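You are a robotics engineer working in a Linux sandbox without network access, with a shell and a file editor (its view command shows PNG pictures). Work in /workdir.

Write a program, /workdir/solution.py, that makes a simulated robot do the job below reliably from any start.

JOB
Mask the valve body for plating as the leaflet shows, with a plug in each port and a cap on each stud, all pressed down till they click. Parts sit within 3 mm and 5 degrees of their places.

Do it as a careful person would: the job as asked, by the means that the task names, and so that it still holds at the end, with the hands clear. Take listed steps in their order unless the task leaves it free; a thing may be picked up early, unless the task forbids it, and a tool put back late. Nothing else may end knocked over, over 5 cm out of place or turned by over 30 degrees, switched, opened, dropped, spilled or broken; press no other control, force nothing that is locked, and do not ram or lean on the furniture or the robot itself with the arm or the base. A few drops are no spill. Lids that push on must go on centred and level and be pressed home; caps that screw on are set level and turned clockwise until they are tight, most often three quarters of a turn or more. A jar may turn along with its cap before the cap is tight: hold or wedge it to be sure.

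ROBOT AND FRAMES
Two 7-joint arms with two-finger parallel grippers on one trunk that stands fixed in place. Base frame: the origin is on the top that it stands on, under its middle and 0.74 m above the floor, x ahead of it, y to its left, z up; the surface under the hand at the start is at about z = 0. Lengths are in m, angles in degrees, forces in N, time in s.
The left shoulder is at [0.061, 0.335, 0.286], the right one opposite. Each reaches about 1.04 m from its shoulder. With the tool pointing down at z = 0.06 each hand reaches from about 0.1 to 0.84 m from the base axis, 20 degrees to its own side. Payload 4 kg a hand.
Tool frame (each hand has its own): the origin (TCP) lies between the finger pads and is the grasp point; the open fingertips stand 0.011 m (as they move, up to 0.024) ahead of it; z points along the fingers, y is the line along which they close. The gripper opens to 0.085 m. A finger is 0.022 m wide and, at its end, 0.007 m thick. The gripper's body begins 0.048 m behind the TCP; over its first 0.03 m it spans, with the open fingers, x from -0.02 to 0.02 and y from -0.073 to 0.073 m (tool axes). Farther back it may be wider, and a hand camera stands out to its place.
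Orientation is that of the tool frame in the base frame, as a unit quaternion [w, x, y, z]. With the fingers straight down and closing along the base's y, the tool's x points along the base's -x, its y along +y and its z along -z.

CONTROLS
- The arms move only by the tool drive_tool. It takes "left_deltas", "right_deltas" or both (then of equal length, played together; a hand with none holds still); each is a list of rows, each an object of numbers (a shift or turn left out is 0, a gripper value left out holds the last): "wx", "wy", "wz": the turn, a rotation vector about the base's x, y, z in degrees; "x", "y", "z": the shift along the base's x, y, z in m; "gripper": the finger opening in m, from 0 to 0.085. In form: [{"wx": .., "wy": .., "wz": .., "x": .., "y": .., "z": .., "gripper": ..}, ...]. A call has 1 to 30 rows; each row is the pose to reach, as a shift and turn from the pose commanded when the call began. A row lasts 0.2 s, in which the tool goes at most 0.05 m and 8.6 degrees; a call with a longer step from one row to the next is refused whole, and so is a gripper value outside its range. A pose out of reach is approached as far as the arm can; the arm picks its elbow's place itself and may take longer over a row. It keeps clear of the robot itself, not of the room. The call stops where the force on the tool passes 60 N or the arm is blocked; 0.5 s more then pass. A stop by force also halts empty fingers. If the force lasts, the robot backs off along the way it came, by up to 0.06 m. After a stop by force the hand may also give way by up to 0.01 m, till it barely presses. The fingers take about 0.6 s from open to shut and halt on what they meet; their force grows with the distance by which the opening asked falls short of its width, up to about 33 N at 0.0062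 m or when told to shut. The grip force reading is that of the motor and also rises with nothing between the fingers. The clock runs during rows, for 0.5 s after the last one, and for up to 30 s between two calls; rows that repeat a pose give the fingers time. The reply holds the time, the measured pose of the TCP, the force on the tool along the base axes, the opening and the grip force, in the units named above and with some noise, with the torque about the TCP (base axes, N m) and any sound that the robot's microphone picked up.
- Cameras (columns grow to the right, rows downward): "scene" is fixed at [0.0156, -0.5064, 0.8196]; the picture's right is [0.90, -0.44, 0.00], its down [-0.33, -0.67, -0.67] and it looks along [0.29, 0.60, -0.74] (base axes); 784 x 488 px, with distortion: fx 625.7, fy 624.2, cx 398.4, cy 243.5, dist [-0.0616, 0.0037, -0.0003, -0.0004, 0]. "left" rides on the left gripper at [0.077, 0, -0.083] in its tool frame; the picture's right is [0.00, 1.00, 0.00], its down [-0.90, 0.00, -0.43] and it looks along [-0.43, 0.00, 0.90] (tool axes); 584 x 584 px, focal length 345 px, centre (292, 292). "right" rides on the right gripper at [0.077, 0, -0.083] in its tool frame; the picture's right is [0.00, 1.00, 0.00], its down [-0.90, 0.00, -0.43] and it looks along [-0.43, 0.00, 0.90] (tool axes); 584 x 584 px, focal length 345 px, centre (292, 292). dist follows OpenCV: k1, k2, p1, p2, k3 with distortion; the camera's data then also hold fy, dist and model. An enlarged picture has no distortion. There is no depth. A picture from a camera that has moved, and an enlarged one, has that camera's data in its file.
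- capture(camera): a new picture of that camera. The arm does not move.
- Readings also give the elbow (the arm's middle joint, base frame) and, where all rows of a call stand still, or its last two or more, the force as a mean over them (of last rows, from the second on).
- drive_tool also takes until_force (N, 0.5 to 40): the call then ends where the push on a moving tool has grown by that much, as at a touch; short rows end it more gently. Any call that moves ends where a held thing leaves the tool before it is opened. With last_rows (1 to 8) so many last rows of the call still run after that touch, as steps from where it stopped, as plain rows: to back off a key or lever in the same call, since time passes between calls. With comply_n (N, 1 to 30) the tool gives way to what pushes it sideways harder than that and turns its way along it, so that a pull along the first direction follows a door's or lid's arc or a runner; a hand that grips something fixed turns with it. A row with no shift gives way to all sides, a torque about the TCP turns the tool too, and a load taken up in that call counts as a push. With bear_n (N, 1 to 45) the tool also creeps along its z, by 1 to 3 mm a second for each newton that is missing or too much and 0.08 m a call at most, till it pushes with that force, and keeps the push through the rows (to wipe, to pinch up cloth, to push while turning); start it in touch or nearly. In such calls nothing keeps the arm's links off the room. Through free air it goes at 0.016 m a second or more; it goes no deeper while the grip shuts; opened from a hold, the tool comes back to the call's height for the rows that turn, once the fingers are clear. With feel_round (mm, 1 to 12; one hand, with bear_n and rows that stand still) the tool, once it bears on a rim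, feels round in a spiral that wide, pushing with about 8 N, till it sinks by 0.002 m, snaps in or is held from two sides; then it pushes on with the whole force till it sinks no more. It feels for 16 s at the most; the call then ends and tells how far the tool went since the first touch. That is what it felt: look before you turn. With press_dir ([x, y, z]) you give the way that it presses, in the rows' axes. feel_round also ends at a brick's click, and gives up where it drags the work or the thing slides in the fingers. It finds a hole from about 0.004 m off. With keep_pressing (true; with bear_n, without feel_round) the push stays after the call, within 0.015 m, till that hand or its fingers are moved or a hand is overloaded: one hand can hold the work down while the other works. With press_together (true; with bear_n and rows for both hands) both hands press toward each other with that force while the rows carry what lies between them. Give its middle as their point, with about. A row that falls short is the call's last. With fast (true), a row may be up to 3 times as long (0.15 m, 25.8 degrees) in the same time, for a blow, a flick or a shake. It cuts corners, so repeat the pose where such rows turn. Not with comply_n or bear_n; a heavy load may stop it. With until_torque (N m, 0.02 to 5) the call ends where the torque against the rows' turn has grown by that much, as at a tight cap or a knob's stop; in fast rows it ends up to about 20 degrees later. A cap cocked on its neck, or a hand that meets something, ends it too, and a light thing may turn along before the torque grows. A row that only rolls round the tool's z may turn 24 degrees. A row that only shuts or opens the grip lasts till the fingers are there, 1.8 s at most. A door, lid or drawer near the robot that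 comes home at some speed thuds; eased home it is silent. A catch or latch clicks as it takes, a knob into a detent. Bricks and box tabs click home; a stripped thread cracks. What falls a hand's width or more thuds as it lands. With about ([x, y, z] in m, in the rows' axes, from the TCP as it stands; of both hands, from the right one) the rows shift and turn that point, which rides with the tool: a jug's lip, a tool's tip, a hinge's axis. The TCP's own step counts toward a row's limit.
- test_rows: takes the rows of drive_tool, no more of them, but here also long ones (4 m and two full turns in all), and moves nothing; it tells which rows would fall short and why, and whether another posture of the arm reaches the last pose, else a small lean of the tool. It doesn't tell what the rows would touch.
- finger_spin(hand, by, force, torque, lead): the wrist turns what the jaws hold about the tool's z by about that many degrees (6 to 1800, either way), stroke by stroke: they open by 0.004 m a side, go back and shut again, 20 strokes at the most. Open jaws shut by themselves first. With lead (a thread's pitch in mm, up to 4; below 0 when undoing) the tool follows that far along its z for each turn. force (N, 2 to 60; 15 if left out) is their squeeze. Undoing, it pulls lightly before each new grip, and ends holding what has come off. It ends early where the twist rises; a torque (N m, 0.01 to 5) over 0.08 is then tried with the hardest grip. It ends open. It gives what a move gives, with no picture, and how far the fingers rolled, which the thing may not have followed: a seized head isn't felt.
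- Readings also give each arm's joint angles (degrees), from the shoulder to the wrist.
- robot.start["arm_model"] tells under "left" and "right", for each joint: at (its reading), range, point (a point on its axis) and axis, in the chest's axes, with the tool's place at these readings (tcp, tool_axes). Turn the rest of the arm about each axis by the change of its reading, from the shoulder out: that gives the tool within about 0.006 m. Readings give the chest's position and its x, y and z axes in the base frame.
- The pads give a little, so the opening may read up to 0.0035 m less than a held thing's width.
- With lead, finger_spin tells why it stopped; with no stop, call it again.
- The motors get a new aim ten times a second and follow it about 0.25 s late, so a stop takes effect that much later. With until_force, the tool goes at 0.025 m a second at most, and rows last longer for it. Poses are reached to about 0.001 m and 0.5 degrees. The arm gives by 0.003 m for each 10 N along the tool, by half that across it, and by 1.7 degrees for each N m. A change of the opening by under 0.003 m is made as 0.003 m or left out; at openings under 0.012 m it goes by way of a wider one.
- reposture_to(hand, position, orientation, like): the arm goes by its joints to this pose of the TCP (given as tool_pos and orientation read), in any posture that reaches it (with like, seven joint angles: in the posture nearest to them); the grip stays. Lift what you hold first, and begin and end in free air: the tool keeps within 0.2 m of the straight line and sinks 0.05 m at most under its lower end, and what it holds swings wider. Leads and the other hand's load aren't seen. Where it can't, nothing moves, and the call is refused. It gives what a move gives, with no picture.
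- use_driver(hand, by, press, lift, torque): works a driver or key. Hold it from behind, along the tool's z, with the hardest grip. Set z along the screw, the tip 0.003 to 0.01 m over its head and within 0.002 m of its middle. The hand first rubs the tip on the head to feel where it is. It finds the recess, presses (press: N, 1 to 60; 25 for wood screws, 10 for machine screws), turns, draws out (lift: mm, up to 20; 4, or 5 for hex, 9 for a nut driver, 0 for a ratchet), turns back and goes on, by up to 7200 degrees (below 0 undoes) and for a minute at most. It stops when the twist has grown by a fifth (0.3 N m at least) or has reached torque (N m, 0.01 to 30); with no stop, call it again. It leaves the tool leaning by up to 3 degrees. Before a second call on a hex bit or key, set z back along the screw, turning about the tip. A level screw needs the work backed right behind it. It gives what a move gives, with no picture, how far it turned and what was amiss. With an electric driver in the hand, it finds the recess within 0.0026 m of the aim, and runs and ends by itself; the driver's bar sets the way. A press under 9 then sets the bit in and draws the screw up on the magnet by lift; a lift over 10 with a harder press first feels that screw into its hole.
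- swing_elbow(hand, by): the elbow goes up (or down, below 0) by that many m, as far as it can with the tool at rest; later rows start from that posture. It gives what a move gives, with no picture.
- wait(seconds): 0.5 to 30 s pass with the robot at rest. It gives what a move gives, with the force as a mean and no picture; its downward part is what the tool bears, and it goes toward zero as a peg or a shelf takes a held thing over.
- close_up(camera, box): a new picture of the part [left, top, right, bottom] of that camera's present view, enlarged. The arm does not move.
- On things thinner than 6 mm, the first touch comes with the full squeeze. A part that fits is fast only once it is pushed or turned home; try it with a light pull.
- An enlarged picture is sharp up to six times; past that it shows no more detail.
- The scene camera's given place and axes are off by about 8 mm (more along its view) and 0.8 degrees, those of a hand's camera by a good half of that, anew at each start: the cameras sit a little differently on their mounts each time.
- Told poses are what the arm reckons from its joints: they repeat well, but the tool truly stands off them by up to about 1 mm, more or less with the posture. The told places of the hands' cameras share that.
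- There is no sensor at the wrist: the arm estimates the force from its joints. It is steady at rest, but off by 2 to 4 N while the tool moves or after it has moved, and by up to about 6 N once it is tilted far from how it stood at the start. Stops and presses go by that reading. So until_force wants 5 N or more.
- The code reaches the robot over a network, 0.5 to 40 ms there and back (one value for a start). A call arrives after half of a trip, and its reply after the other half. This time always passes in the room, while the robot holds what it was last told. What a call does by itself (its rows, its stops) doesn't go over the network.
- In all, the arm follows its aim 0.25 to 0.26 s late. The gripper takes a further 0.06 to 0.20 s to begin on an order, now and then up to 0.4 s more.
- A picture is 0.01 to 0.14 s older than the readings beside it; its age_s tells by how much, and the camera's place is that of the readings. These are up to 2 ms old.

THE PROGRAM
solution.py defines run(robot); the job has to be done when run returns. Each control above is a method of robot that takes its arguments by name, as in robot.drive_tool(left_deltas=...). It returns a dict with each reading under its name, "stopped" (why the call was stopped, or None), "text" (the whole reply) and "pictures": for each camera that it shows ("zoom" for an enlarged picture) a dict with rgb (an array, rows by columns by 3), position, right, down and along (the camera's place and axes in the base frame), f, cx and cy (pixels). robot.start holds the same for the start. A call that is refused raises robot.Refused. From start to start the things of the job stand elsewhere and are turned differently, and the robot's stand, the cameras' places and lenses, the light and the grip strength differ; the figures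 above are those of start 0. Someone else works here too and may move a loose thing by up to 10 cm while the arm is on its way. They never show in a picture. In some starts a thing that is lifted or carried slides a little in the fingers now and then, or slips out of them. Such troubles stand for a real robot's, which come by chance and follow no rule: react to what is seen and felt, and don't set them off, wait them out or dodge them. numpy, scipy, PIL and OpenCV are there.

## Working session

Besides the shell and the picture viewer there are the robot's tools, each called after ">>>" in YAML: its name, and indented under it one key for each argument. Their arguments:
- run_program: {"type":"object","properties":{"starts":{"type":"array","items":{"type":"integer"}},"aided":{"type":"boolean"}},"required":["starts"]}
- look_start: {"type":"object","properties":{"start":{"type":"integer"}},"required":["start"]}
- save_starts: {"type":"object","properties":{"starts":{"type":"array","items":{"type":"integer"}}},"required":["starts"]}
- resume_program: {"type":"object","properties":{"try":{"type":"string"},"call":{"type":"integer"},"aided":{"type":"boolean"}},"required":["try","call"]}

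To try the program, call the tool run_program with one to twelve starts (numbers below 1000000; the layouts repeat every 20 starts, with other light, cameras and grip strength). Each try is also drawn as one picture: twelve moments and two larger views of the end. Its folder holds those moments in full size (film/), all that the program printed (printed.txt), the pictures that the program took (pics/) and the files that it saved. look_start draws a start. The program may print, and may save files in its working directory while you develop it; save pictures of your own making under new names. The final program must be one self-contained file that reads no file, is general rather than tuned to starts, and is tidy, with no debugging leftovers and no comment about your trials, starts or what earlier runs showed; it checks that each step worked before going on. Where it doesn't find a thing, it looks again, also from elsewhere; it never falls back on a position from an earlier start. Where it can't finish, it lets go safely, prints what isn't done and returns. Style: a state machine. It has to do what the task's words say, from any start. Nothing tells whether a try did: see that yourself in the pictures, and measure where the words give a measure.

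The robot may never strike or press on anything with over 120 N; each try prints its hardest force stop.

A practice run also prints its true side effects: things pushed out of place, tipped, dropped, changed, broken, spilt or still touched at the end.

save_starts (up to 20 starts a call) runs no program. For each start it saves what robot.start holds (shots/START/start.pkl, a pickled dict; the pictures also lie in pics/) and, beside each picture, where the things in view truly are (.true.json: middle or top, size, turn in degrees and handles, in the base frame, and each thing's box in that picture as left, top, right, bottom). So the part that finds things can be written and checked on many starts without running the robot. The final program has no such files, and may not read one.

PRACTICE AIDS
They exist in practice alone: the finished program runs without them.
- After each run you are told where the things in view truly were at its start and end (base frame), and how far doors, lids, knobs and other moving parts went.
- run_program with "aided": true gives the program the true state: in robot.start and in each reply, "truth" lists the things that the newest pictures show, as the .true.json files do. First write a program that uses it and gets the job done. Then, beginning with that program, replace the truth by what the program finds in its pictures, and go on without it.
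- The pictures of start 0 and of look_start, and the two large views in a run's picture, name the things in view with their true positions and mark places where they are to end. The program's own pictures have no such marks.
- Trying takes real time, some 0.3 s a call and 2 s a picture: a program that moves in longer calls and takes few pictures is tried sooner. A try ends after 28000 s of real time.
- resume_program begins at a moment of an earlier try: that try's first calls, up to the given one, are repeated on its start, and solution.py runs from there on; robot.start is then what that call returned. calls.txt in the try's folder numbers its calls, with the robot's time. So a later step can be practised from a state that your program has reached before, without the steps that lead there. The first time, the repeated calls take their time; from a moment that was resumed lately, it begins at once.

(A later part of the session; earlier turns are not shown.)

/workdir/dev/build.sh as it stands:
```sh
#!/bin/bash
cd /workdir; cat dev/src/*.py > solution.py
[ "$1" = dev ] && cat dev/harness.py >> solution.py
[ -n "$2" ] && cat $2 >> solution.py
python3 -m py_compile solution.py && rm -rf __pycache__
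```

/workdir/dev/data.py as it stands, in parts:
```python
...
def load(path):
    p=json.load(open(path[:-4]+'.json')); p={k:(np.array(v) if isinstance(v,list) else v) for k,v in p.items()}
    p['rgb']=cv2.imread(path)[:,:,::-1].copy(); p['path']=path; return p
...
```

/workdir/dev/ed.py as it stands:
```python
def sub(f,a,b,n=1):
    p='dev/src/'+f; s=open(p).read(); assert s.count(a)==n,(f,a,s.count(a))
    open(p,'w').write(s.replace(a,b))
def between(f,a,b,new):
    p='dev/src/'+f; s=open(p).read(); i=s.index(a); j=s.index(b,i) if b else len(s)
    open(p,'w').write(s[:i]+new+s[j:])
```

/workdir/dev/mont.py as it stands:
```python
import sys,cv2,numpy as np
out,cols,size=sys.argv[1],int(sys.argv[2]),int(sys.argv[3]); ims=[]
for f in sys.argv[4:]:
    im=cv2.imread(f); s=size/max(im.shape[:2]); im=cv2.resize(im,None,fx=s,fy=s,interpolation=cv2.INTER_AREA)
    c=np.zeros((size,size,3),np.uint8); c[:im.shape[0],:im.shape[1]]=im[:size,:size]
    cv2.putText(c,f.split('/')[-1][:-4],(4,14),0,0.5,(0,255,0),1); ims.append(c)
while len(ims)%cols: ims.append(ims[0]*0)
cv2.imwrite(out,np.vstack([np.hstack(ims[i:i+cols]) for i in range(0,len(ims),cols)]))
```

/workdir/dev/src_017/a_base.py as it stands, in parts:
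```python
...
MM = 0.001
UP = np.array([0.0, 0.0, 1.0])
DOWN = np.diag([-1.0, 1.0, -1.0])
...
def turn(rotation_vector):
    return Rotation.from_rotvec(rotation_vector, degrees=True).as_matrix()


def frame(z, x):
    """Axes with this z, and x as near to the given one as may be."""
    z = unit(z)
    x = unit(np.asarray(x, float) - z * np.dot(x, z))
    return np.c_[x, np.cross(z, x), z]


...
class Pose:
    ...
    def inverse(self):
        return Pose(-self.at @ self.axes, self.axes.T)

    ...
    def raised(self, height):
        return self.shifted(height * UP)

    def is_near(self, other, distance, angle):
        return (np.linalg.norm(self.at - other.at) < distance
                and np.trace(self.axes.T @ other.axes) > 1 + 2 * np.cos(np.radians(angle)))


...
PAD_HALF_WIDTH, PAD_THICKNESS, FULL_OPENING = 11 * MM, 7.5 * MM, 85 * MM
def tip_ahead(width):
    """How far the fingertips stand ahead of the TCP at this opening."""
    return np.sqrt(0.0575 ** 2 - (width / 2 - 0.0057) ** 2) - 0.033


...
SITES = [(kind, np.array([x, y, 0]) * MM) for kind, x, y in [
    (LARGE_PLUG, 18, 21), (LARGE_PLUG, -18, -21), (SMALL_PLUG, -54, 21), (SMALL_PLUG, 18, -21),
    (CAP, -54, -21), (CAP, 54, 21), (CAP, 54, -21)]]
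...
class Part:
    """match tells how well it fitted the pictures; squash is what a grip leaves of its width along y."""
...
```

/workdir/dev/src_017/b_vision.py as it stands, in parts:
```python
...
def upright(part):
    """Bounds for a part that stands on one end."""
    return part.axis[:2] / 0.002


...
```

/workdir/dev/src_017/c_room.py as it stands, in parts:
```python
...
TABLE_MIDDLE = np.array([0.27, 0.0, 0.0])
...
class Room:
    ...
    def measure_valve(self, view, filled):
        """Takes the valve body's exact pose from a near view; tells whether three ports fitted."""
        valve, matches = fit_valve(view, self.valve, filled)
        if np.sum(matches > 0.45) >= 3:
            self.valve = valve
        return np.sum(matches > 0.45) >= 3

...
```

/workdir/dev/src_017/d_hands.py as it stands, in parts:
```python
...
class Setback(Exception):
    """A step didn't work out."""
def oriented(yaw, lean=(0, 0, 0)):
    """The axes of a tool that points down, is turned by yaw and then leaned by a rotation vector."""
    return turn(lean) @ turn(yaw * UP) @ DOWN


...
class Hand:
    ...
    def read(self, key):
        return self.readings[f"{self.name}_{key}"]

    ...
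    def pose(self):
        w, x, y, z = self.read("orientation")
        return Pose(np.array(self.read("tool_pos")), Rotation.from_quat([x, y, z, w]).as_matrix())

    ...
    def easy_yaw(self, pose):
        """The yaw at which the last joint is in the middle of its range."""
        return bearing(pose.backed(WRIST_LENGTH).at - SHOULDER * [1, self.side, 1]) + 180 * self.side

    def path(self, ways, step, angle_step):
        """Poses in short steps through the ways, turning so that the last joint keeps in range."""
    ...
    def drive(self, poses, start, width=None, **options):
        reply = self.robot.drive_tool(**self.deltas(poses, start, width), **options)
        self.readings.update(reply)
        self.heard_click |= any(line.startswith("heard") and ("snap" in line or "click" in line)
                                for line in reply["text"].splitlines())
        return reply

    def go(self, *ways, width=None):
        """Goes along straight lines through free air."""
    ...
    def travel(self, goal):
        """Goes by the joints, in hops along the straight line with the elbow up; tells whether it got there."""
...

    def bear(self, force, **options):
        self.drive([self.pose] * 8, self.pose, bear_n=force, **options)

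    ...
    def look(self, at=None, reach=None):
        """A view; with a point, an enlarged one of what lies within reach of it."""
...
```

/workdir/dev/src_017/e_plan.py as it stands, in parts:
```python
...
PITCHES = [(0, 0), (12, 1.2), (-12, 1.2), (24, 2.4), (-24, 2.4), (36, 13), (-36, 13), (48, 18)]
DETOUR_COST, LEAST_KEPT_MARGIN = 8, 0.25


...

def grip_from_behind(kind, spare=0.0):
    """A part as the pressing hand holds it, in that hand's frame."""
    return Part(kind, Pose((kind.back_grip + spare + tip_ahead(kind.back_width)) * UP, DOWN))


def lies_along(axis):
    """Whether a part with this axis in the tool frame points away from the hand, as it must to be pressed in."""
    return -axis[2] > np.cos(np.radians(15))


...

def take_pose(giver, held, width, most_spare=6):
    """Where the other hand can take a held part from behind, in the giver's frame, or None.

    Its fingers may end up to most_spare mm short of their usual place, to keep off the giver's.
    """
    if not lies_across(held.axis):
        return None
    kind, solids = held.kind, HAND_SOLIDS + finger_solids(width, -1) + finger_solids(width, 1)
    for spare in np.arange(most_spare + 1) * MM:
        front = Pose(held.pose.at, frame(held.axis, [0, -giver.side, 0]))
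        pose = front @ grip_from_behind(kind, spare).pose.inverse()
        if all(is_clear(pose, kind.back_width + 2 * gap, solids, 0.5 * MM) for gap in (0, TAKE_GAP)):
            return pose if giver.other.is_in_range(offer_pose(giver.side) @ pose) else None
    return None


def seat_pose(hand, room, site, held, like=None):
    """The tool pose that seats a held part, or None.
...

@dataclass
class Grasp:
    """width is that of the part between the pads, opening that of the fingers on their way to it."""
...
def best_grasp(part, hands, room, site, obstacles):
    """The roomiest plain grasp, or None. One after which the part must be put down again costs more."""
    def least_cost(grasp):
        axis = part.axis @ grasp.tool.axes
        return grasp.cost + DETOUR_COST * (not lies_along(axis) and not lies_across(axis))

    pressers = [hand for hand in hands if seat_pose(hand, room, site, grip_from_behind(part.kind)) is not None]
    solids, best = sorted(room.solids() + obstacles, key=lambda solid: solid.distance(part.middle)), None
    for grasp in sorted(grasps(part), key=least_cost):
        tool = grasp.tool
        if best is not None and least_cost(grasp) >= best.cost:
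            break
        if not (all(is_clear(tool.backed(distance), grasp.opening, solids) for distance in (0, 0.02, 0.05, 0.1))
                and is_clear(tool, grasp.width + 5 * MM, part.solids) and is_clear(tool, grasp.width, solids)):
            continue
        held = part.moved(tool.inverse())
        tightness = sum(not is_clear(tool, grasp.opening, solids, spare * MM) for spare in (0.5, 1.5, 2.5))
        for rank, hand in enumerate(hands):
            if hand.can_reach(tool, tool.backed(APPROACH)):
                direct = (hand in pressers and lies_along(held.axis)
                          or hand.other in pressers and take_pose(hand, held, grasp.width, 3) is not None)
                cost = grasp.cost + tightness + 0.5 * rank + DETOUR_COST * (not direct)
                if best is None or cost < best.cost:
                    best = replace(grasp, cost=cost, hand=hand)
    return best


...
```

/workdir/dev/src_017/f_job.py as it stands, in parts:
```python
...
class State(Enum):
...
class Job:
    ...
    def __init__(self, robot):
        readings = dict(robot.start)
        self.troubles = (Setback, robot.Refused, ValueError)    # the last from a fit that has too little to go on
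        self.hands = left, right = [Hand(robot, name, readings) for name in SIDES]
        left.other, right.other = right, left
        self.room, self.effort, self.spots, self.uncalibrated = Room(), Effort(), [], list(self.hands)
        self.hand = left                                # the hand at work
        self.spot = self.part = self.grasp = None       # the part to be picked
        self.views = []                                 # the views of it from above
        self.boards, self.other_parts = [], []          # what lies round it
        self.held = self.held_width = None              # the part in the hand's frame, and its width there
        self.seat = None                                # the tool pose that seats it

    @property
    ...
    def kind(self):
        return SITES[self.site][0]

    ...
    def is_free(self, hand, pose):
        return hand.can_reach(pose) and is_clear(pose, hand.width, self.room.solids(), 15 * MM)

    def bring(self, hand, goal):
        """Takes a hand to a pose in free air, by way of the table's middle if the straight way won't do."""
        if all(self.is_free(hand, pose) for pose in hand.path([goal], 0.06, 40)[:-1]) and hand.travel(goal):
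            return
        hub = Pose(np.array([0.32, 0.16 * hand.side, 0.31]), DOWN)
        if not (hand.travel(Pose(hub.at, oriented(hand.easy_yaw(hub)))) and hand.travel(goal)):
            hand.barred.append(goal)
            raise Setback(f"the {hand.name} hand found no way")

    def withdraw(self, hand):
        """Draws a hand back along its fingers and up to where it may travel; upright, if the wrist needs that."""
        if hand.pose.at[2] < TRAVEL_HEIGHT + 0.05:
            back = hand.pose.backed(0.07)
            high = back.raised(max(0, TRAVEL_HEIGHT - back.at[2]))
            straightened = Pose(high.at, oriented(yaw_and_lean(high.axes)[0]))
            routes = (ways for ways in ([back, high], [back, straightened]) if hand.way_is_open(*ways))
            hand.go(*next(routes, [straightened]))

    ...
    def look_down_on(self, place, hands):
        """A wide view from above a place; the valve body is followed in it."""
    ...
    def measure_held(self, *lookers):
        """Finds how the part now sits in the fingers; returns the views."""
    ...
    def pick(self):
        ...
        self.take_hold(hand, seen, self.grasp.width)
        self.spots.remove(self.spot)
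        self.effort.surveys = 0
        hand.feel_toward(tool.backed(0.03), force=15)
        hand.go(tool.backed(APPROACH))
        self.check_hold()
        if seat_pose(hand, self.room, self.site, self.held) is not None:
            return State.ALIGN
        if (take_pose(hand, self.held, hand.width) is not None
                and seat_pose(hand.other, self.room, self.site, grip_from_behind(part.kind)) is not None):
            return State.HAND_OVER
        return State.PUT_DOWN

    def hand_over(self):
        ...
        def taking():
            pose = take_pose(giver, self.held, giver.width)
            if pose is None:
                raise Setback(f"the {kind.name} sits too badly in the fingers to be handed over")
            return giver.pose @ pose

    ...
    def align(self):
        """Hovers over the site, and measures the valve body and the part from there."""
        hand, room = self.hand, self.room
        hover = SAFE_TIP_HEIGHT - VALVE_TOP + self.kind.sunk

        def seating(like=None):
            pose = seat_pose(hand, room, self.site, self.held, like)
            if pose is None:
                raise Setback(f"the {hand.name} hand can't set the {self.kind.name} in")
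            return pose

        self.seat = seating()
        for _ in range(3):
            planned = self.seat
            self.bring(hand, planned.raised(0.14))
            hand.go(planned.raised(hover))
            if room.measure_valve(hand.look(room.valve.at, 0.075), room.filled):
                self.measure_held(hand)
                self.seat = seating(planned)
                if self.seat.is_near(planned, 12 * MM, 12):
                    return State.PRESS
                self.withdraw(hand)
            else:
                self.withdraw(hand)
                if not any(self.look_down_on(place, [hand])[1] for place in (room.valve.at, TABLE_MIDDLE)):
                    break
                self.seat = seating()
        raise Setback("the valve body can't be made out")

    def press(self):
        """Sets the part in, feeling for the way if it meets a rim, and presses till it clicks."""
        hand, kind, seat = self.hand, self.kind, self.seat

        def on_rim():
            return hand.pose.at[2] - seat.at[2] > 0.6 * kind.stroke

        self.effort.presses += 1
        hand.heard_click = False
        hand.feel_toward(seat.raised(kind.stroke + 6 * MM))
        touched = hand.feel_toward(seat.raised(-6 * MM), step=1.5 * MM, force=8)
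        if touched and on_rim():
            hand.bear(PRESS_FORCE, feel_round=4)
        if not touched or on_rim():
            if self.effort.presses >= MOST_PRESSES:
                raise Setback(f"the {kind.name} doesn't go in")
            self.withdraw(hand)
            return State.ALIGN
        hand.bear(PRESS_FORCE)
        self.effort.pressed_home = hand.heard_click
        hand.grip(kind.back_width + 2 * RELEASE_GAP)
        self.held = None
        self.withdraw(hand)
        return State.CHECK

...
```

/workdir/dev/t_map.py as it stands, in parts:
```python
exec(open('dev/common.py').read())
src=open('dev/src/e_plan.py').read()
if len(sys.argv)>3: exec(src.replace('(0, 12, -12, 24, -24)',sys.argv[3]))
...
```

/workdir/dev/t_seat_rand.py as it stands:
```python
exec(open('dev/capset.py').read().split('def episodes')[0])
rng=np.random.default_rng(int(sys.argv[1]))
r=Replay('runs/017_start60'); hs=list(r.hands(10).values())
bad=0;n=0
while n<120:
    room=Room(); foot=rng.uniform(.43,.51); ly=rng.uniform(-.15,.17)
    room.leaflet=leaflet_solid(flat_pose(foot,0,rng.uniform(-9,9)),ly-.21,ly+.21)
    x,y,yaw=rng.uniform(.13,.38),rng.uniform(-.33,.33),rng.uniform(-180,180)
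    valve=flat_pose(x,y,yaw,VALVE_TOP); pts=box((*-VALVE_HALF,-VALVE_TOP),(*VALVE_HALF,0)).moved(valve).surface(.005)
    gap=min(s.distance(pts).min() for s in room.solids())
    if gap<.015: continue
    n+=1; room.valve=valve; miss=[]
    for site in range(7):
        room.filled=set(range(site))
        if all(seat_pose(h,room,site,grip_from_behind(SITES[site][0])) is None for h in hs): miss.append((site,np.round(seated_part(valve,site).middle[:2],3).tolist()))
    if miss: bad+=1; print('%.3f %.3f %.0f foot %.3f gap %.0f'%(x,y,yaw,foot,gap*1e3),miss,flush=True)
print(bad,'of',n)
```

```bash
cd /workdir && python3 - <<'E'
import sys; sys.path.insert(0,'dev')
from ed import *
sub('e_plan.py','''DETOUR_COST, LEAST_KEPT_MARGIN = 8, 0.25
''','''# How far the pressing hand may slant about its closing line, where no hand reaches a site upright.
SLANTS = (0, 12, -12)
DETOUR_COST, LEAST_KEPT_MARGIN = 8, 0.25
''')
between('e_plan.py','def grip_from_behind','def lies_along','''def grip_from_behind(kind, slant, spare=0.0):
    """A part as the pressing hand holds it, in that hand's frame."""
    fingertips = Pose(tip_ahead(kind.back_width) * UP, turn([0, slant, 0]))
    corner = PAD_HALF_WIDTH * abs(np.sin(np.radians(slant)))
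    return Part(kind, fingertips @ Pose((kind.back_grip + corner + spare) * UP, DOWN))


''')
sub('e_plan.py','def take_pose(giver, held, width, most_spare=6):','def take_pose(giver, held, width, slant, most_spare=6):')
sub('e_plan.py','grip_from_behind(kind, spare).pose.inverse()','grip_from_behind(kind, slant, spare).pose.inverse()')
sub('e_plan.py','''@dataclass
class Grasp:''','''def find_pressers(hands, room, site):
    """The hands that can seat a site's part, at the least slant at which any can; and that slant."""
    for slant in SLANTS:
        held = grip_from_behind(SITES[site][0], slant)
        pressers = [hand for hand in hands if seat_pose(hand, room, site, held) is not None]
        if pressers:
            return pressers, slant
    return [], 0


@dataclass
class Grasp:''')
sub('e_plan.py','''    pressers = [hand for hand in hands if seat_pose(hand, room, site, grip_from_behind(part.kind)) is not None]
''','''    pressers, slant = find_pressers(hands, room, site)
''')
sub('e_plan.py','take_pose(hand, held, grasp.width, 3)','take_pose(hand, held, grasp.width, slant, 3)')
sub('d_hands.py','''    def bear(self, force, **options):
        self.drive([self.pose] * 8, self.pose, bear_n=force, **options)''','''    def bear_down(self, force, **options):
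        self.drive([self.pose] * 8, self.pose, bear_n=force, press_dir=(-UP).tolist(), **options)''')
sub('f_job.py','hand.bear(','hand.bear_down(',3)
sub('f_job.py','''        if (take_pose(hand, self.held, hand.width) is not None
                and seat_pose(hand.other, self.room, self.site, grip_from_behind(part.kind)) is not None):
            return State.HAND_OVER''','''        pressers, self.slant = find_pressers(self.hands, self.room, self.site)
        if hand.other in pressers and take_pose(hand, self.held, hand.width, self.slant) is not None:
            return State.HAND_OVER''')
sub('f_job.py','take_pose(giver, self.held, giver.width)','take_pose(giver, self.held, giver.width, self.slant)')
sub('f_job.py','''        self.seat = None                                # the tool pose that seats it
''','''        self.slant = self.seat = None                   # the pressing hand's slant, and its pose that seats the part
''')
between('f_job.py','    def bring(self, hand, goal):','    def withdraw(','''    def gets_to(self, hand, goal):
        """Tries to take a hand to a pose in free air, by way of the table's middle if the straight way won't do."""
        if all(self.is_free(hand, pose) for pose in hand.path([goal], 0.06, 40)[:-1]) and hand.travel(goal):
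            return True
        hub = Pose(np.array([0.32, 0.16 * hand.side, 0.31]), DOWN)
        if hand.travel(Pose(hub.at, oriented(hand.easy_yaw(hub)))) and hand.travel(goal):
            return True
        hand.barred.append(goal)
        return False

    def bring(self, hand, goal):
        if not self.gets_to(hand, goal):
            raise Setback(f"the {hand.name} hand found no way")

''')
between('f_job.py','''        self.seat = seating()
        for _ in range(3):''','    def press(self):','''        self.seat, measured_from_above = seating(), False
        for _ in range(3):
            planned = self.seat
            if not self.gets_to(hand, planned.raised(0.14)):
                return State.ALIGN
            hand.go(planned.raised(hover))
            if room.measure_valve(hand.look(room.valve.at, 0.075), room.filled) or measured_from_above:
                self.measure_held(hand)
                self.seat = seating(planned)
                if self.seat.is_near(planned, 12 * MM, 12):
                    return State.PRESS
                self.withdraw(hand)
            else:
                self.withdraw(hand)
                if not any(self.look_down_on(place, [hand])[1] for place in (room.valve.at, TABLE_MIDDLE)):
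                    break
                self.seat = seating()
        raise Setback("the valve body can't be made out")

''')
E
sed -i 's/self.seat, measured_from_above = seating(), False/self.seat = seating()/; s/ or measured_from_above:/:/' dev/src/f_job.py
dev/build.sh dev; awk 'length>120 {print FILENAME": "FNR}' dev/src/*.py
sed -i 's/if all(seat_pose(h,room,site,grip_from_behind(SITES\[site\]\[0\])) is None for h in hs): miss.append((site,/p,sl=find_pressers(hs,room,site)\n        if sl or not p: miss.append((site,[h.name for h in p],sl,p and round(bearing(seat_pose(p[0],room,site,grip_from_behind(SITES[site][0],sl)).axes[:,0])-bearing(valve.outward(np.mean([q for _,q in SITES[:4]],axis=0))-seated_part(valve,site).pose.at)),/' dev/t_seat_rand.py
(python3 dev/t_seat_rand.py 0 > /tmp/a0 2>&1 & python3 dev/t_seat_rand.py 1 > /tmp/a1 2>&1; wait); cat /tmp/a0 /tmp/a1
```

```text
0.174 0.240 15 foot 0.499 gap 26 [(2, ['right'], 12, 0, [0.116, 0.246])]
0.273 -0.326 98 foot 0.472 gap 119 [(2, ['left', 'right'], 12, 0, [0.26, -0.382])]
0.148 -0.016 -26 foot 0.476 gap 17 [(4, ['left', 'right'], 12, 0, [0.091, -0.011])]
0.269 -0.322 77 foot 0.493 gap 110 [(1, ['left', 'right'], 12, 0, [0.286, -0.344]), (2, ['left', 'right'], 12, 0, [0.237, -0.37]), (4, ['left', 'right'], 12, -4, [0.277, -0.379])]
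0.179 0.294 -121 foot 0.472 gap 28 [(3, ['right'], 12, 0, [0.151, 0.289]), (4, ['right'], 12, 12, [0.189, 0.351]), (6, ['right'], 12, -36, [0.132, 0.259])]
0.179 0.311 62 foot 0.448 gap 21 [(2, ['right'], 12, -24, [0.135, 0.274]), (5, ['right'], 12, 20, [0.186, 0.369]), (6, ['left', 'right'], 12, 116, [0.223, 0.349])]
0.235 0.322 -30 foot 0.488 gap 39 [(0, ['left', 'right'], 12, 100, [0.261, 0.331]), (2, ['right'], 12, 0, [0.199, 0.367])]
7 of 120
0.253 0.311 -77 foot 0.461 gap 92 [(2, ['left', 'right'], 12, 36, [0.262, 0.369]), (4, ['left', 'right'], 12, 36, [0.221, 0.359])]
0.226 -0.317 -151 foot 0.464 gap 31 [(0, ['left', 'right'], 12, 0, [0.221, -0.344]), (5, ['left'], 12, 0, [0.19, -0.362])]
0.319 -0.287 -120 foot 0.482 gap 135 [(6, ['left', 'right'], 12, 0, [0.274, -0.323])]
0.202 0.295 166 foot 0.495 gap 21 [(5, ['right'], 12, -32, [0.144, 0.288]), (6, ['right'], 12, 32, [0.154, 0.328])]
0.309 0.306 95 foot 0.453 gap 114 [(0, ['left', 'right'], 12, 0, [0.286, 0.323])]
0.256 0.284 -96 foot 0.465 gap 108 [(2, ['left', 'right'], 12, 32, [0.283, 0.335]), (4, ['left', 'right'], 12, 20, [0.241, 0.34])]
0.238 -0.328 -104 foot 0.438 gap 81 [(0, ['left', 'right'], 12, 4, [0.254, -0.35]), (5, ['left', 'right'], 12, 0, [0.246, -0.385]), (6, ['left'], 12, 0, [0.205, -0.375])]
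7 of 120
```

```bash
cd /workdir && sed -i 's/^SLANTS = (0, 12, -12)/SLANTS = (0, 12)/' dev/src/e_plan.py && printf '\nSLANTS = (12,)\n' > dev/force_slant.py && dev/build.sh dev dev/force_slant.py; tail -3 solution.py
```

```text
        P('real %.0f cpu %.0f' % (time.time() - T0, time.process_time()))

SLANTS = (12,)
```

>>> run_program:
  starts: [17,13,0,9]
  aided: true

```text
start 17: the program ran to its end; ended at 747 s after 438 calls; force stops 0; side effects: none; picture: runs/018_start17/film.png
truly, at the start (base frame, m): valve body middle [0.229, -0.295, 0.032], turned -180.0 degrees; large masking plug middle [0.227, 0.273, 0.01], turned -124.0 degrees; large masking plug middle [0.125, 0.004, 0.01], turned -122.0 degrees; small masking plug middle [0.18, 0.078, 0.008], turned -40.0 degrees; small masking plug middle [0.209, 0.014, 0.008], turned -4.0 degrees; masking cap middle [0.276, 0.039, 0.009], turned -31.0 degrees; masking cap middle [0.342, -0.212, 0.009], turned 165.0 degrees; masking cap middle [0.2, -0.024, 0.009], turned 24.0 degrees; masking leaflet middle [0.518, 0.056, 0.133], turned -100.0 degrees; red plug middle [0.32, -0.403, 0.007], turned 90.0 degrees; orange plug middle [0.24, -0.433, 0.007], turned 90.0 degrees; cap board middle [0.23, -0.17, 0.012], turned -90.0 degrees
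truly, at the end (base frame, m): valve body middle [0.229, -0.295, 0.032], turned -180.0 degrees; large masking plug middle [0.247, -0.274, 0.049], turned 153.0 degrees; large masking plug middle [0.211, -0.316, 0.049], turned -67.0 degrees; small masking plug middle [0.211, -0.274, 0.049], turned 104.0 degrees; small masking plug middle [0.283, -0.316, 0.049], turned -172.0 degrees; masking cap middle [0.175, -0.274, 0.056], turned -100.0 degrees; masking cap middle [0.283, -0.274, 0.056], turned 125.0 degrees; masking cap middle [0.175, -0.316, 0.056], turned -76.0 degrees; black plug middle [0.16, -0.383, 0.007], turned 90.0 degrees; cap board middle [0.23, -0.17, 0.012], turned -90.0 degrees; orange plug middle [0.24, -0.433, 0.007], turned 90.0 degrees; red plug middle [0.32, -0.403, 0.007], turned 90.0 degrees
The valve body is masked.

start 13: the program ran to its end; ended at 774 s after 428 calls; force stops 0; side effects: none; picture: runs/018_start13/film.png
truly, at the start (base frame, m): valve body middle [0.159, -0.003, 0.032], turned 151.0 degrees; large masking plug middle [0.286, 0.057, 0.01], turned -59.0 degrees; large masking plug middle [0.349, -0.036, 0.01], turned 126.0 degrees; small masking plug middle [0.136, 0.252, 0.009], turned -179.0 degrees; small masking plug middle [0.245, 0.246, 0.009], turned -92.0 degrees; masking cap middle [0.132, -0.153, 0.009], turned 132.0 degrees; masking cap middle [0.303, -0.043, 0.009], turned -46.0 degrees; masking cap middle [0.352, -0.18, 0.009], turned 61.0 degrees; masking leaflet middle [0.51, -0.065, 0.133], turned -83.0 degrees; thumb nut middle [0.317, 0.356, 0.026], turned -90.0 degrees; rod cap middle [0.317, 0.412, 0.028], turned -90.0 degrees; contact rod middle [0.317, 0.524, 0.074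], turned -90.0 degrees; bearing bush middle [0.317, 0.468, 0.017], turned -90.0 degrees; thumb nut middle [0.255, 0.356, 0.026], turned -90.0 degrees; cap board middle [0.23, -0.17, 0.012], turned -90.0 degrees; contact disc middle [0.255, 0.412, 0.022], turned -90.0 degrees
truly, at the end (base frame, m): valve body middle [0.159, -0.003, 0.032], turned 151.0 degrees; large masking plug middle [0.133, -0.013, 0.049], turned 98.0 degrees; large masking plug middle [0.185, 0.007, 0.049], turned 107.0 degrees; small masking plug middle [0.197, -0.047, 0.049], turned 71.0 degrees; small masking plug middle [0.154, 0.024, 0.049], turned -145.0 degrees; masking cap middle [0.217, -0.011, 0.056], turned -86.0 degrees; masking cap middle [0.102, 0.004, 0.056], turned -102.0 degrees; masking cap middle [0.122, 0.041, 0.056], turned -143.0 degrees; plug holder middle [0.245, 0.15, 0.011], turned -90.0 degrees; cap board middle [0.23, -0.17, 0.012], turned -90.0 degrees; orange plug middle [0.24, -0.433, 0.007], turned 90.0 degrees; masking leaflet middle [0.51, -0.065, 0.133], turned -83.0 degrees; thumb nut middle [0.193, 0.356, 0.026], turned -90.0 degrees; red plug middle [0.32, -0.403, 0.007], turned 90.0 degrees; thumb nut middle [0.255, 0.356, 0.026], turned -90.0 degrees
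The valve body is masked.

start 0: the program ran to its end; ended at 679 s after 392 calls; force stops 0; side effects: none; picture: runs/018_start0/film.png
truly, at the start (base frame, m): valve body middle [0.173, -0.079, 0.032], turned 45.0 degrees; large masking plug middle [0.331, -0.006, 0.01], turned 162.0 degrees; large masking plug middle [0.186, 0.174, 0.01], turned 136.0 degrees; small masking plug middle [0.304, 0.165, 0.008], turned 20.0 degrees; small masking plug middle [0.414, -0.065, 0.008], turned 3.0 degrees; masking cap middle [0.217, 0.039, 0.009], turned 64.0 degrees; masking cap middle [0.342, -0.066, 0.009], turned 144.0 degrees; masking cap middle [0.271, 0.032, 0.009], turned 127.0 degrees; masking leaflet middle [0.573, -0.095, 0.133], turned -96.0 degrees; cap board middle [0.28, -0.22, 0.012], turned -90.0 degrees; red plug middle [0.37, -0.453, 0.007], turned 90.0 degrees; plug holder middle [0.295, 0.1, 0.011], turned -90.0 degrees; thumb nut middle [0.367, 0.306, 0.026], turned -90.0 degrees; thumb nut middle [0.305, 0.306, 0.026], turned -90.0 degrees; orange plug middle [0.29, -0.483, 0.007], turned 90.0 degrees; rod cap middle [0.367, 0.362, 0.028], turned -90.0 degrees
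truly, at the end (base frame, m): valve body middle [0.173, -0.079, 0.032], turned 45.0 degrees; large masking plug middle [0.171, -0.051, 0.049], turned -17.0 degrees; large masking plug middle [0.175, -0.106, 0.049], turned -155.0 degrees; small masking plug middle [0.201, -0.081, 0.049], turned -75.0 degrees; small masking plug middle [0.12, -0.102, 0.049], turned -82.0 degrees; masking cap middle [0.15, -0.132, 0.056], turned -25.0 degrees; masking cap middle [0.226, -0.055, 0.056], turned -69.0 degrees; masking cap middle [0.196, -0.026, 0.056], turned 148.0 degrees; cap board middle [0.28, -0.22, 0.012], turned -90.0 degrees; plug holder middle [0.295, 0.1, 0.011], turned -90.0 degrees; spacer middle [0.243, 0.474, 0.026], turned -90.0 degrees; contact rod middle [0.367, 0.474, 0.074], turned -90.0 degrees; contact disc middle [0.305, 0.474, 0.022], turned -90.0 degrees; spacer middle [0.243, 0.418, 0.026], turned -90.0 degrees; contact disc middle [0.305, 0.418, 0.022], turned -90.0 degrees; spacer middle [0.243, 0.362, 0.026], turned -90.0 degrees
The valve body is masked.

start 9: the program ran to its end; ended at 1021 s after 553 calls; force stops 0; side effects: none; picture: runs/018_start9/film.png
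truly, at the start (base frame, m): valve body middle [0.239, 0.07, 0.032], turned -2.0 degrees; large masking plug middle [0.345, -0.052, 0.01], turned -140.0 degrees; large masking plug middle [0.024, 0.116, 0.01], turned -72.0 degrees; small masking plug middle [0.118, 0.021, 0.009], turned -95.0 degrees; small masking plug middle [0.324, 0.16, 0.008], turned 133.0 degrees; masking cap middle [0.181, -0.174, 0.009], turned 66.0 degrees; masking cap middle [0.276, -0.166, 0.009], turned 142.0 degrees; masking cap middle [0.093, 0.135, 0.009], turned 81.0 degrees; masking leaflet middle [0.508, 0.052, 0.133], turned -90.0 degrees; contact rod middle [0.317, 0.574, 0.074], turned -90.0 degrees; rod cap middle [0.317, 0.462, 0.028], turned -90.0 degrees; thumb nut middle [0.317, 0.406, 0.026], turned -90.0 degrees; cap board middle [0.23, -0.12, 0.012], turned -90.0 degrees; bearing bush middle [0.317, 0.518, 0.017], turned -90.0 degrees; barrel leaflet middle [0.524, 0.74, 0.133], turned -90.0 degrees; thumb nut middle [0.255, 0.406, 0.026], turned -90.0 degrees
truly, at the end (base frame, m): valve body middle [0.239, 0.07, 0.032], turned -2.0 degrees; large masking plug middle [0.258, 0.09, 0.049], turned -52.0 degrees; large masking plug middle [0.22, 0.05, 0.049], turned 48.0 degrees; small masking plug middle [0.186, 0.093, 0.049], turned -128.0 degrees; small masking plug middle [0.256, 0.048, 0.049], turned -120.0 degrees; masking cap middle [0.292, 0.047, 0.056], turned -58.0 degrees; masking cap middle [0.294, 0.089, 0.056], turned 95.0 degrees; masking cap middle [0.184, 0.051, 0.056], turned -72.0 degrees; contact rod middle [0.317, 0.574, 0.074], turned -90.0 degrees; masking leaflet middle [0.508, 0.052, 0.133], turned -90.0 degrees; plug holder middle [0.258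, 0.235, 0.011], turned -120.0 degrees; cap board middle [0.23, -0.12, 0.012], turned -90.0 degrees; barrel gear wheel middle [0.24, 0.74, 0.065], turned -90.0 degrees; contact disc middle [0.255, 0.518, 0.022], turned -90.0 degrees; bearing bush middle [0.317, 0.518, 0.017], turned -90.0 degrees; parts board middle [0.255, 0.49, 0.013], turned -90.0 degrees
HAND_OVER: the right hand was stopped: stopped (right hand): the held thing left the tool; the commanded pose is now the measured one
The valve body is masked.
```

```bash
cd /workdir && python3 - <<'E'
import json,glob,re
for f in glob.glob('shots/9/pics/*.true.json'):
    for t in json.load(open(f))['things']:
        if t['name'] in('plug holder',): print(f,t['centre'],t['yaw'])
for pat in ('runs/017_*','runs/018_*'):
    n=fr=snap=tamp=0
    for f in sorted(glob.glob(pat+'/log.txt')):
        for b in re.split(r'\n(?=== )',open(f).read()):
            if b.startswith('== PRESS'):
                n+=1; fr+='feel_round' in b; snap+=('snap' in b or 'click' in b)
            tamp+=b.startswith('== TAMP')
    print(pat,n,'feel_round',fr,'snap',snap,'tamp',tamp)
E
grep -h -A7 "^== PRESS" runs/018_start17/log.txt | grep -v "^== CHECK\|close_up" | cut -c1-210 | head -50; grep -h "HELD" runs/018_start17/log.txt | cut -c1-100 | head -9
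```

```text
runs/017_* 84 feel_round 24 snap 84 tamp 0
runs/018_* 28 feel_round 5 snap 28 tamp 0
== PRESS site 0 left call 95 real 219
   #96 drive l t198 [ 214.7 -312.9   98.3] F [-0.6, -0.1, 1.4] w11.6 {'until_force': 10}   q 
   #97 drive l t203 [ 214.2 -313.2   78.9] F [-0.9, 0.1, 1.3] w11.9 {'until_force': 8} stopped in row 19 (left hand): the force on the tool changed by as much as   q 
   #98 drive l t205 [ 213.9 -313.4   74.3] F [-3.5, 13.3, 30.6] w11.9 {'bear_n': 32}  ['heard: snap'] q 
   #99 drive l t206 [ 213.9 -313.2   74.2] F [-0.5, -0.6, 0.9] w20.8    q 
   #101 drive l t208 [ 225.3 -304.   189.1] F [-1.3, -0.5, -0.5] w20.8    q 
--
== PRESS site 1 left call 147 real 305
   #148 drive l t290 [ 245.5 -278.3   97.8] F [1.3, 0.4, 1.3] w11.9 {'until_force': 10}   q 
   #149 drive l t294 [ 245.1 -278.1   79. ] F [0.4, 1.9, 1.8] w11.9 {'until_force': 8} stopped in row 18 (left hand): the force on the tool changed by as much as   q 
   #150 drive l t296 [ 244.4 -280.1   70.1] F [-1.5, 9.0, 26.0] w11.9 {'bear_n': 32}  ['heard: snap'] q 
   #151 drive l t298 [ 244.4 -280.    70. ] F [1.4, -0.1, 1.0] w20.5    q 
   #153 drive l t300 [ 239.  -292.2  193.5] F [0.5, 1.5, 1.5] w20.5    q 
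--
== PRESS site 2 right call 217 real 414
   #218 drive r t400 [ 282.7 -312.9  100.7] F [0.1, 1.7, 0.8] w11.6 {'until_force': 10}   q 
   #219 drive r t404 [ 282.5 -311.4   82.8] F [-0.6, 1.6, 0.3] w11.6 {'until_force': 8} stopped in row 16 (right hand): the force on the tool changed by as much as  q 
   #220 drive r t406 [ 283.1 -311.3   73.8] F [0.3, 1.5, 27.6] w11.9 {'bear_n': 32}  ['heard: snap'] q 
   #221 drive r t408 [ 283.1 -311.3   73.8] F [-0.2, 1.5, 0.5] w20.8    q 
   #223 drive r t409 [ 281.4 -297.7  201.8] F [-0.1, 1.3, -1.4] w20.8    q 
--
== PRESS site 3 right call 269 real 499
   #270 drive r t484 [ 214.9 -272.7  102.5] F [0.4, 1.0, -1.5] w11.6 {'until_force': 10}   q 
   #271 drive r t487 [ 215.5 -273.    84.4] F [0.8, 0.1, -0.7] w11.6 {'until_force': 8} stopped in row 15 (right hand): the force on the tool changed by as much as  q 
   #272 drive r t489 [ 216.7 -273.1   76. ] F [-0.9, 0.4, 27.4] w11.6 {'bear_n': 32}  ['heard: snap'] q 
   #273 drive r t491 [ 216.6 -273.2   75.9] F [0.0, 1.0, -0.1] w20.8    q 
   #275 drive r t493 [ 231.7 -272.1  201.6] F [-0.4, 2.5, -0.5] w20.8    q 
--
== PRESS site 4 left call 317 real 579
   #318 drive l t562 [ 278.4 -275.8  115.6] F [-0.1, 1.7, 0.0] w13.5 {'until_force': 10}   q 
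   #319 drive l t564 [ 278.4 -275.5  108.2] F [0.4, 1.4, 1.4] w13.5 {'until_force': 8} stopped in row 10 (left hand): the force on the tool changed by as much as   q 
   #320 drive l t569 [ 279.3 -275.5   87.3] F [-0.4, -1.0, 2.0] w16.7 {'bear_n': 32, 'feel_round': 4} stopped in row 8 (left hand): it sank and bears again, or is held from two  ['the left tool went since the f
   #321 drive l t571 [ 279.3 -275.6   87.2] F [-5.3, 12.3, 32.0] w16.7 {'bear_n': 32}   q 
   #322 drive l t573 [ 279.3 -275.4   87.1] F [-0.3, -0.2, 0.7] w25.7    q 
   #324 drive l t574 [ 264.3 -282.3  189.6] F [-0.2, 1.4, 0.0] w25.7    q 
--
== PRESS site 5 left call 373 real 669
   #374 drive l t650 [ 180.2 -314.4  114.9] F [-0.3, 1.0, 0.0] w16.5 {'until_force': 10}   q 
   #375 drive l t656 [ 179.6 -315.    87.4] F [0.4, 1.0, 1.3] w16.7 {'until_force': 8} stopped in row 24 (left hand): the force on the tool changed by as much as   q 
   #376 drive l t658 [ 178.8 -314.8   73. ] F [-3.1, 12.2, 25.0] w16.7 {'bear_n': 32}  ['heard: snap'] q 
   #377 drive l t660 [ 178.7 -314.7   72.9] F [-0.6, 0.7, 0.5] w25.7    q 
   #379 drive l t661 [ 193.9 -309.6  194.5] F [1.3, -0.8, 1.1] w25.7    q 
--
== PRESS site 6 left call 426 real 753
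   #427 drive l t733 [ 179.7 -276.1  113.8] F [0.3, 0.6, 0.3] w15.9 {'until_force': 10}   q 
   #428 drive l t738 [ 179.5 -276.1   86.7] F [-0.7, 0.7, 1.9] w16.7 {'until_force': 8} stopped in row 23 (left hand): the force on the tool changed by as much as   q 
   #429 drive l t740 [ 181.4 -276.5   73.7] F [1.4, 8.3, 25.0] w16.7 {'bear_n': 32}  ['heard: snap'] q 
   #430 drive l t742 [ 181.3 -276.3   73.6] F [1.1, -1.2, 0.8] w25.9    q 
   #432 drive l t744 [ 195.6 -282.4  194.6] F [1.0, -0.5, -2.2] w25.9    q 
   measure_held HELD front [10.19  0.73 11.27] axis [-0.9  -0.02  0.43] m0.80 (0.1s)
   measure_held HELD front [ 5.21  0.07 50.  ] axis [-0.19 -0.   -0.98] m0.97 (0.1s)
   measure_held HELD front [ 5.53 -0.38 50.35] axis [-0.2   0.01 -0.98] m0.78 (0.0s)
   measure_held HELD front [11.26  0.14 16.25] axis [-0.97  0.04  0.23] m0.87 (0.1s)
   measure_held HELD front [ 5.19 -0.28 49.97] axis [-0.2   0.02 -0.98] m0.81 (0.1s)
   measure_held HELD front [ 5.93 -0.29 50.31] axis [-0.21  0.01 -0.98] m1.00 (0.0s)
   measure_held HELD front [10.6  -0.6  16.05] axis [-0.99  0.01  0.13] m0.99 (0.1s)
   measure_held HELD front [ 6.02  0.01 51.37] axis [-0.2   0.02 -0.98] m0.91 (0.1s)
   measure_held HELD front [ 6.86  0.37 53.03] axis [-0.2   0.02 -0.98] m1.00 (0.0s)
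```

```bash
cd /workdir && ls runs/018_start9 runs/018_start9/film && python3 dev/mont.py /tmp/m.png 2 640 $(ls runs/018_start9/film/*.png | sed -n '2p;12p') $(ls runs/018_start9/pics/*.png | sed -n '1,6p' | tail -2)
```

```text
runs/018_start9:
calls.pkl
calls.txt
cams.pkl
film
film.png
log.txt
pics
printed.txt
solution.py

runs/018_start9/film:
00_0s.png
01_40s.png
02_84s.png
03_115s.png
04_167s.png
05_237s.png
06_336s.png
07_468s.png
08_645s.png
09_754s.png
10_880s.png
11_1021s.png
```

View /workdir/runs/018_start9/film.png

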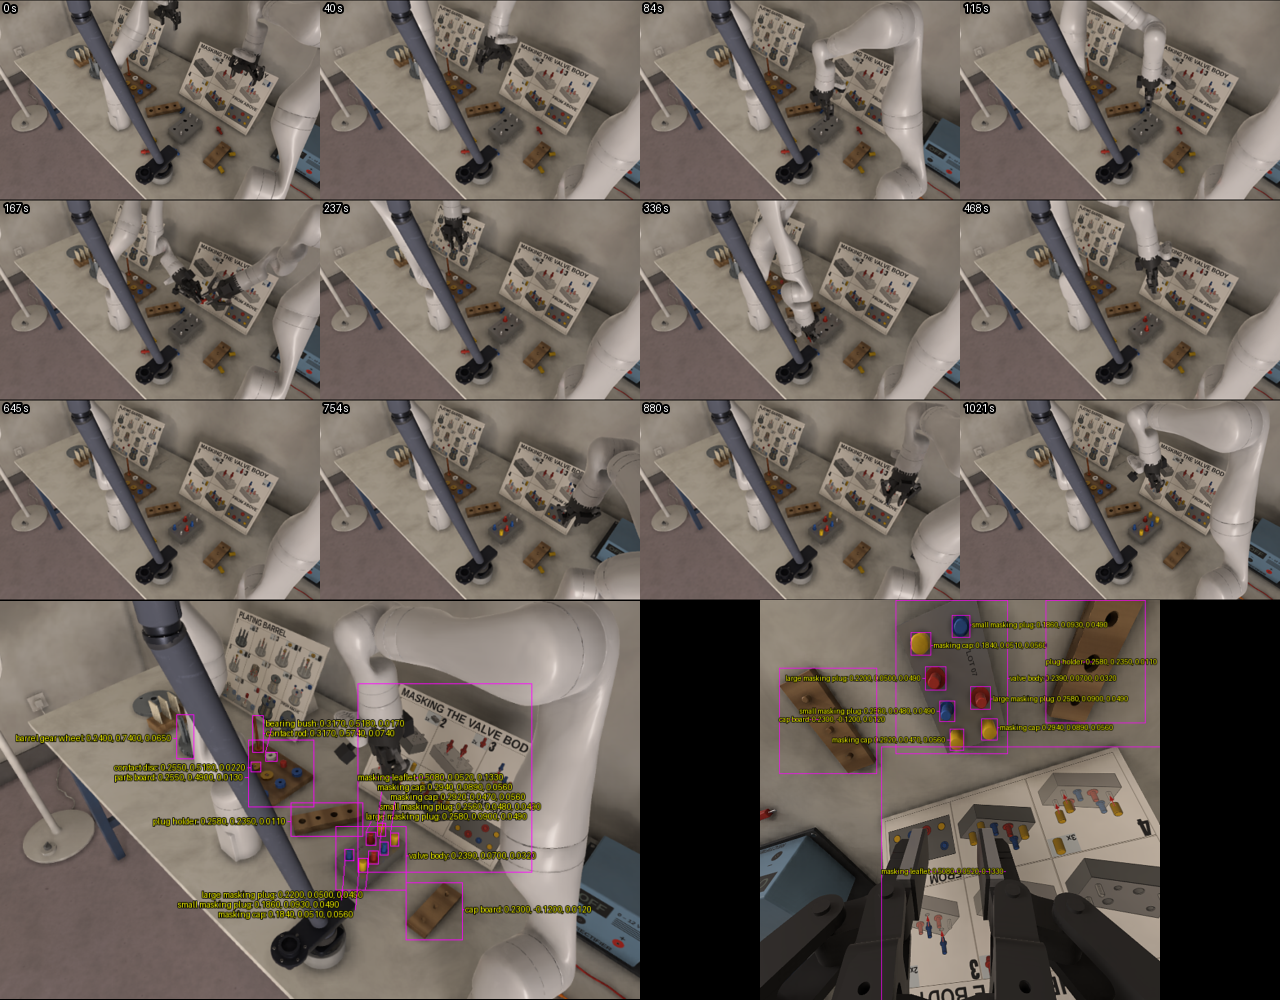

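```bash
cd /workdir && dev/build.sh dev && rm -rf dev/src_019 && cp -r dev/src dev/src_019
```

```text
(no output)
```

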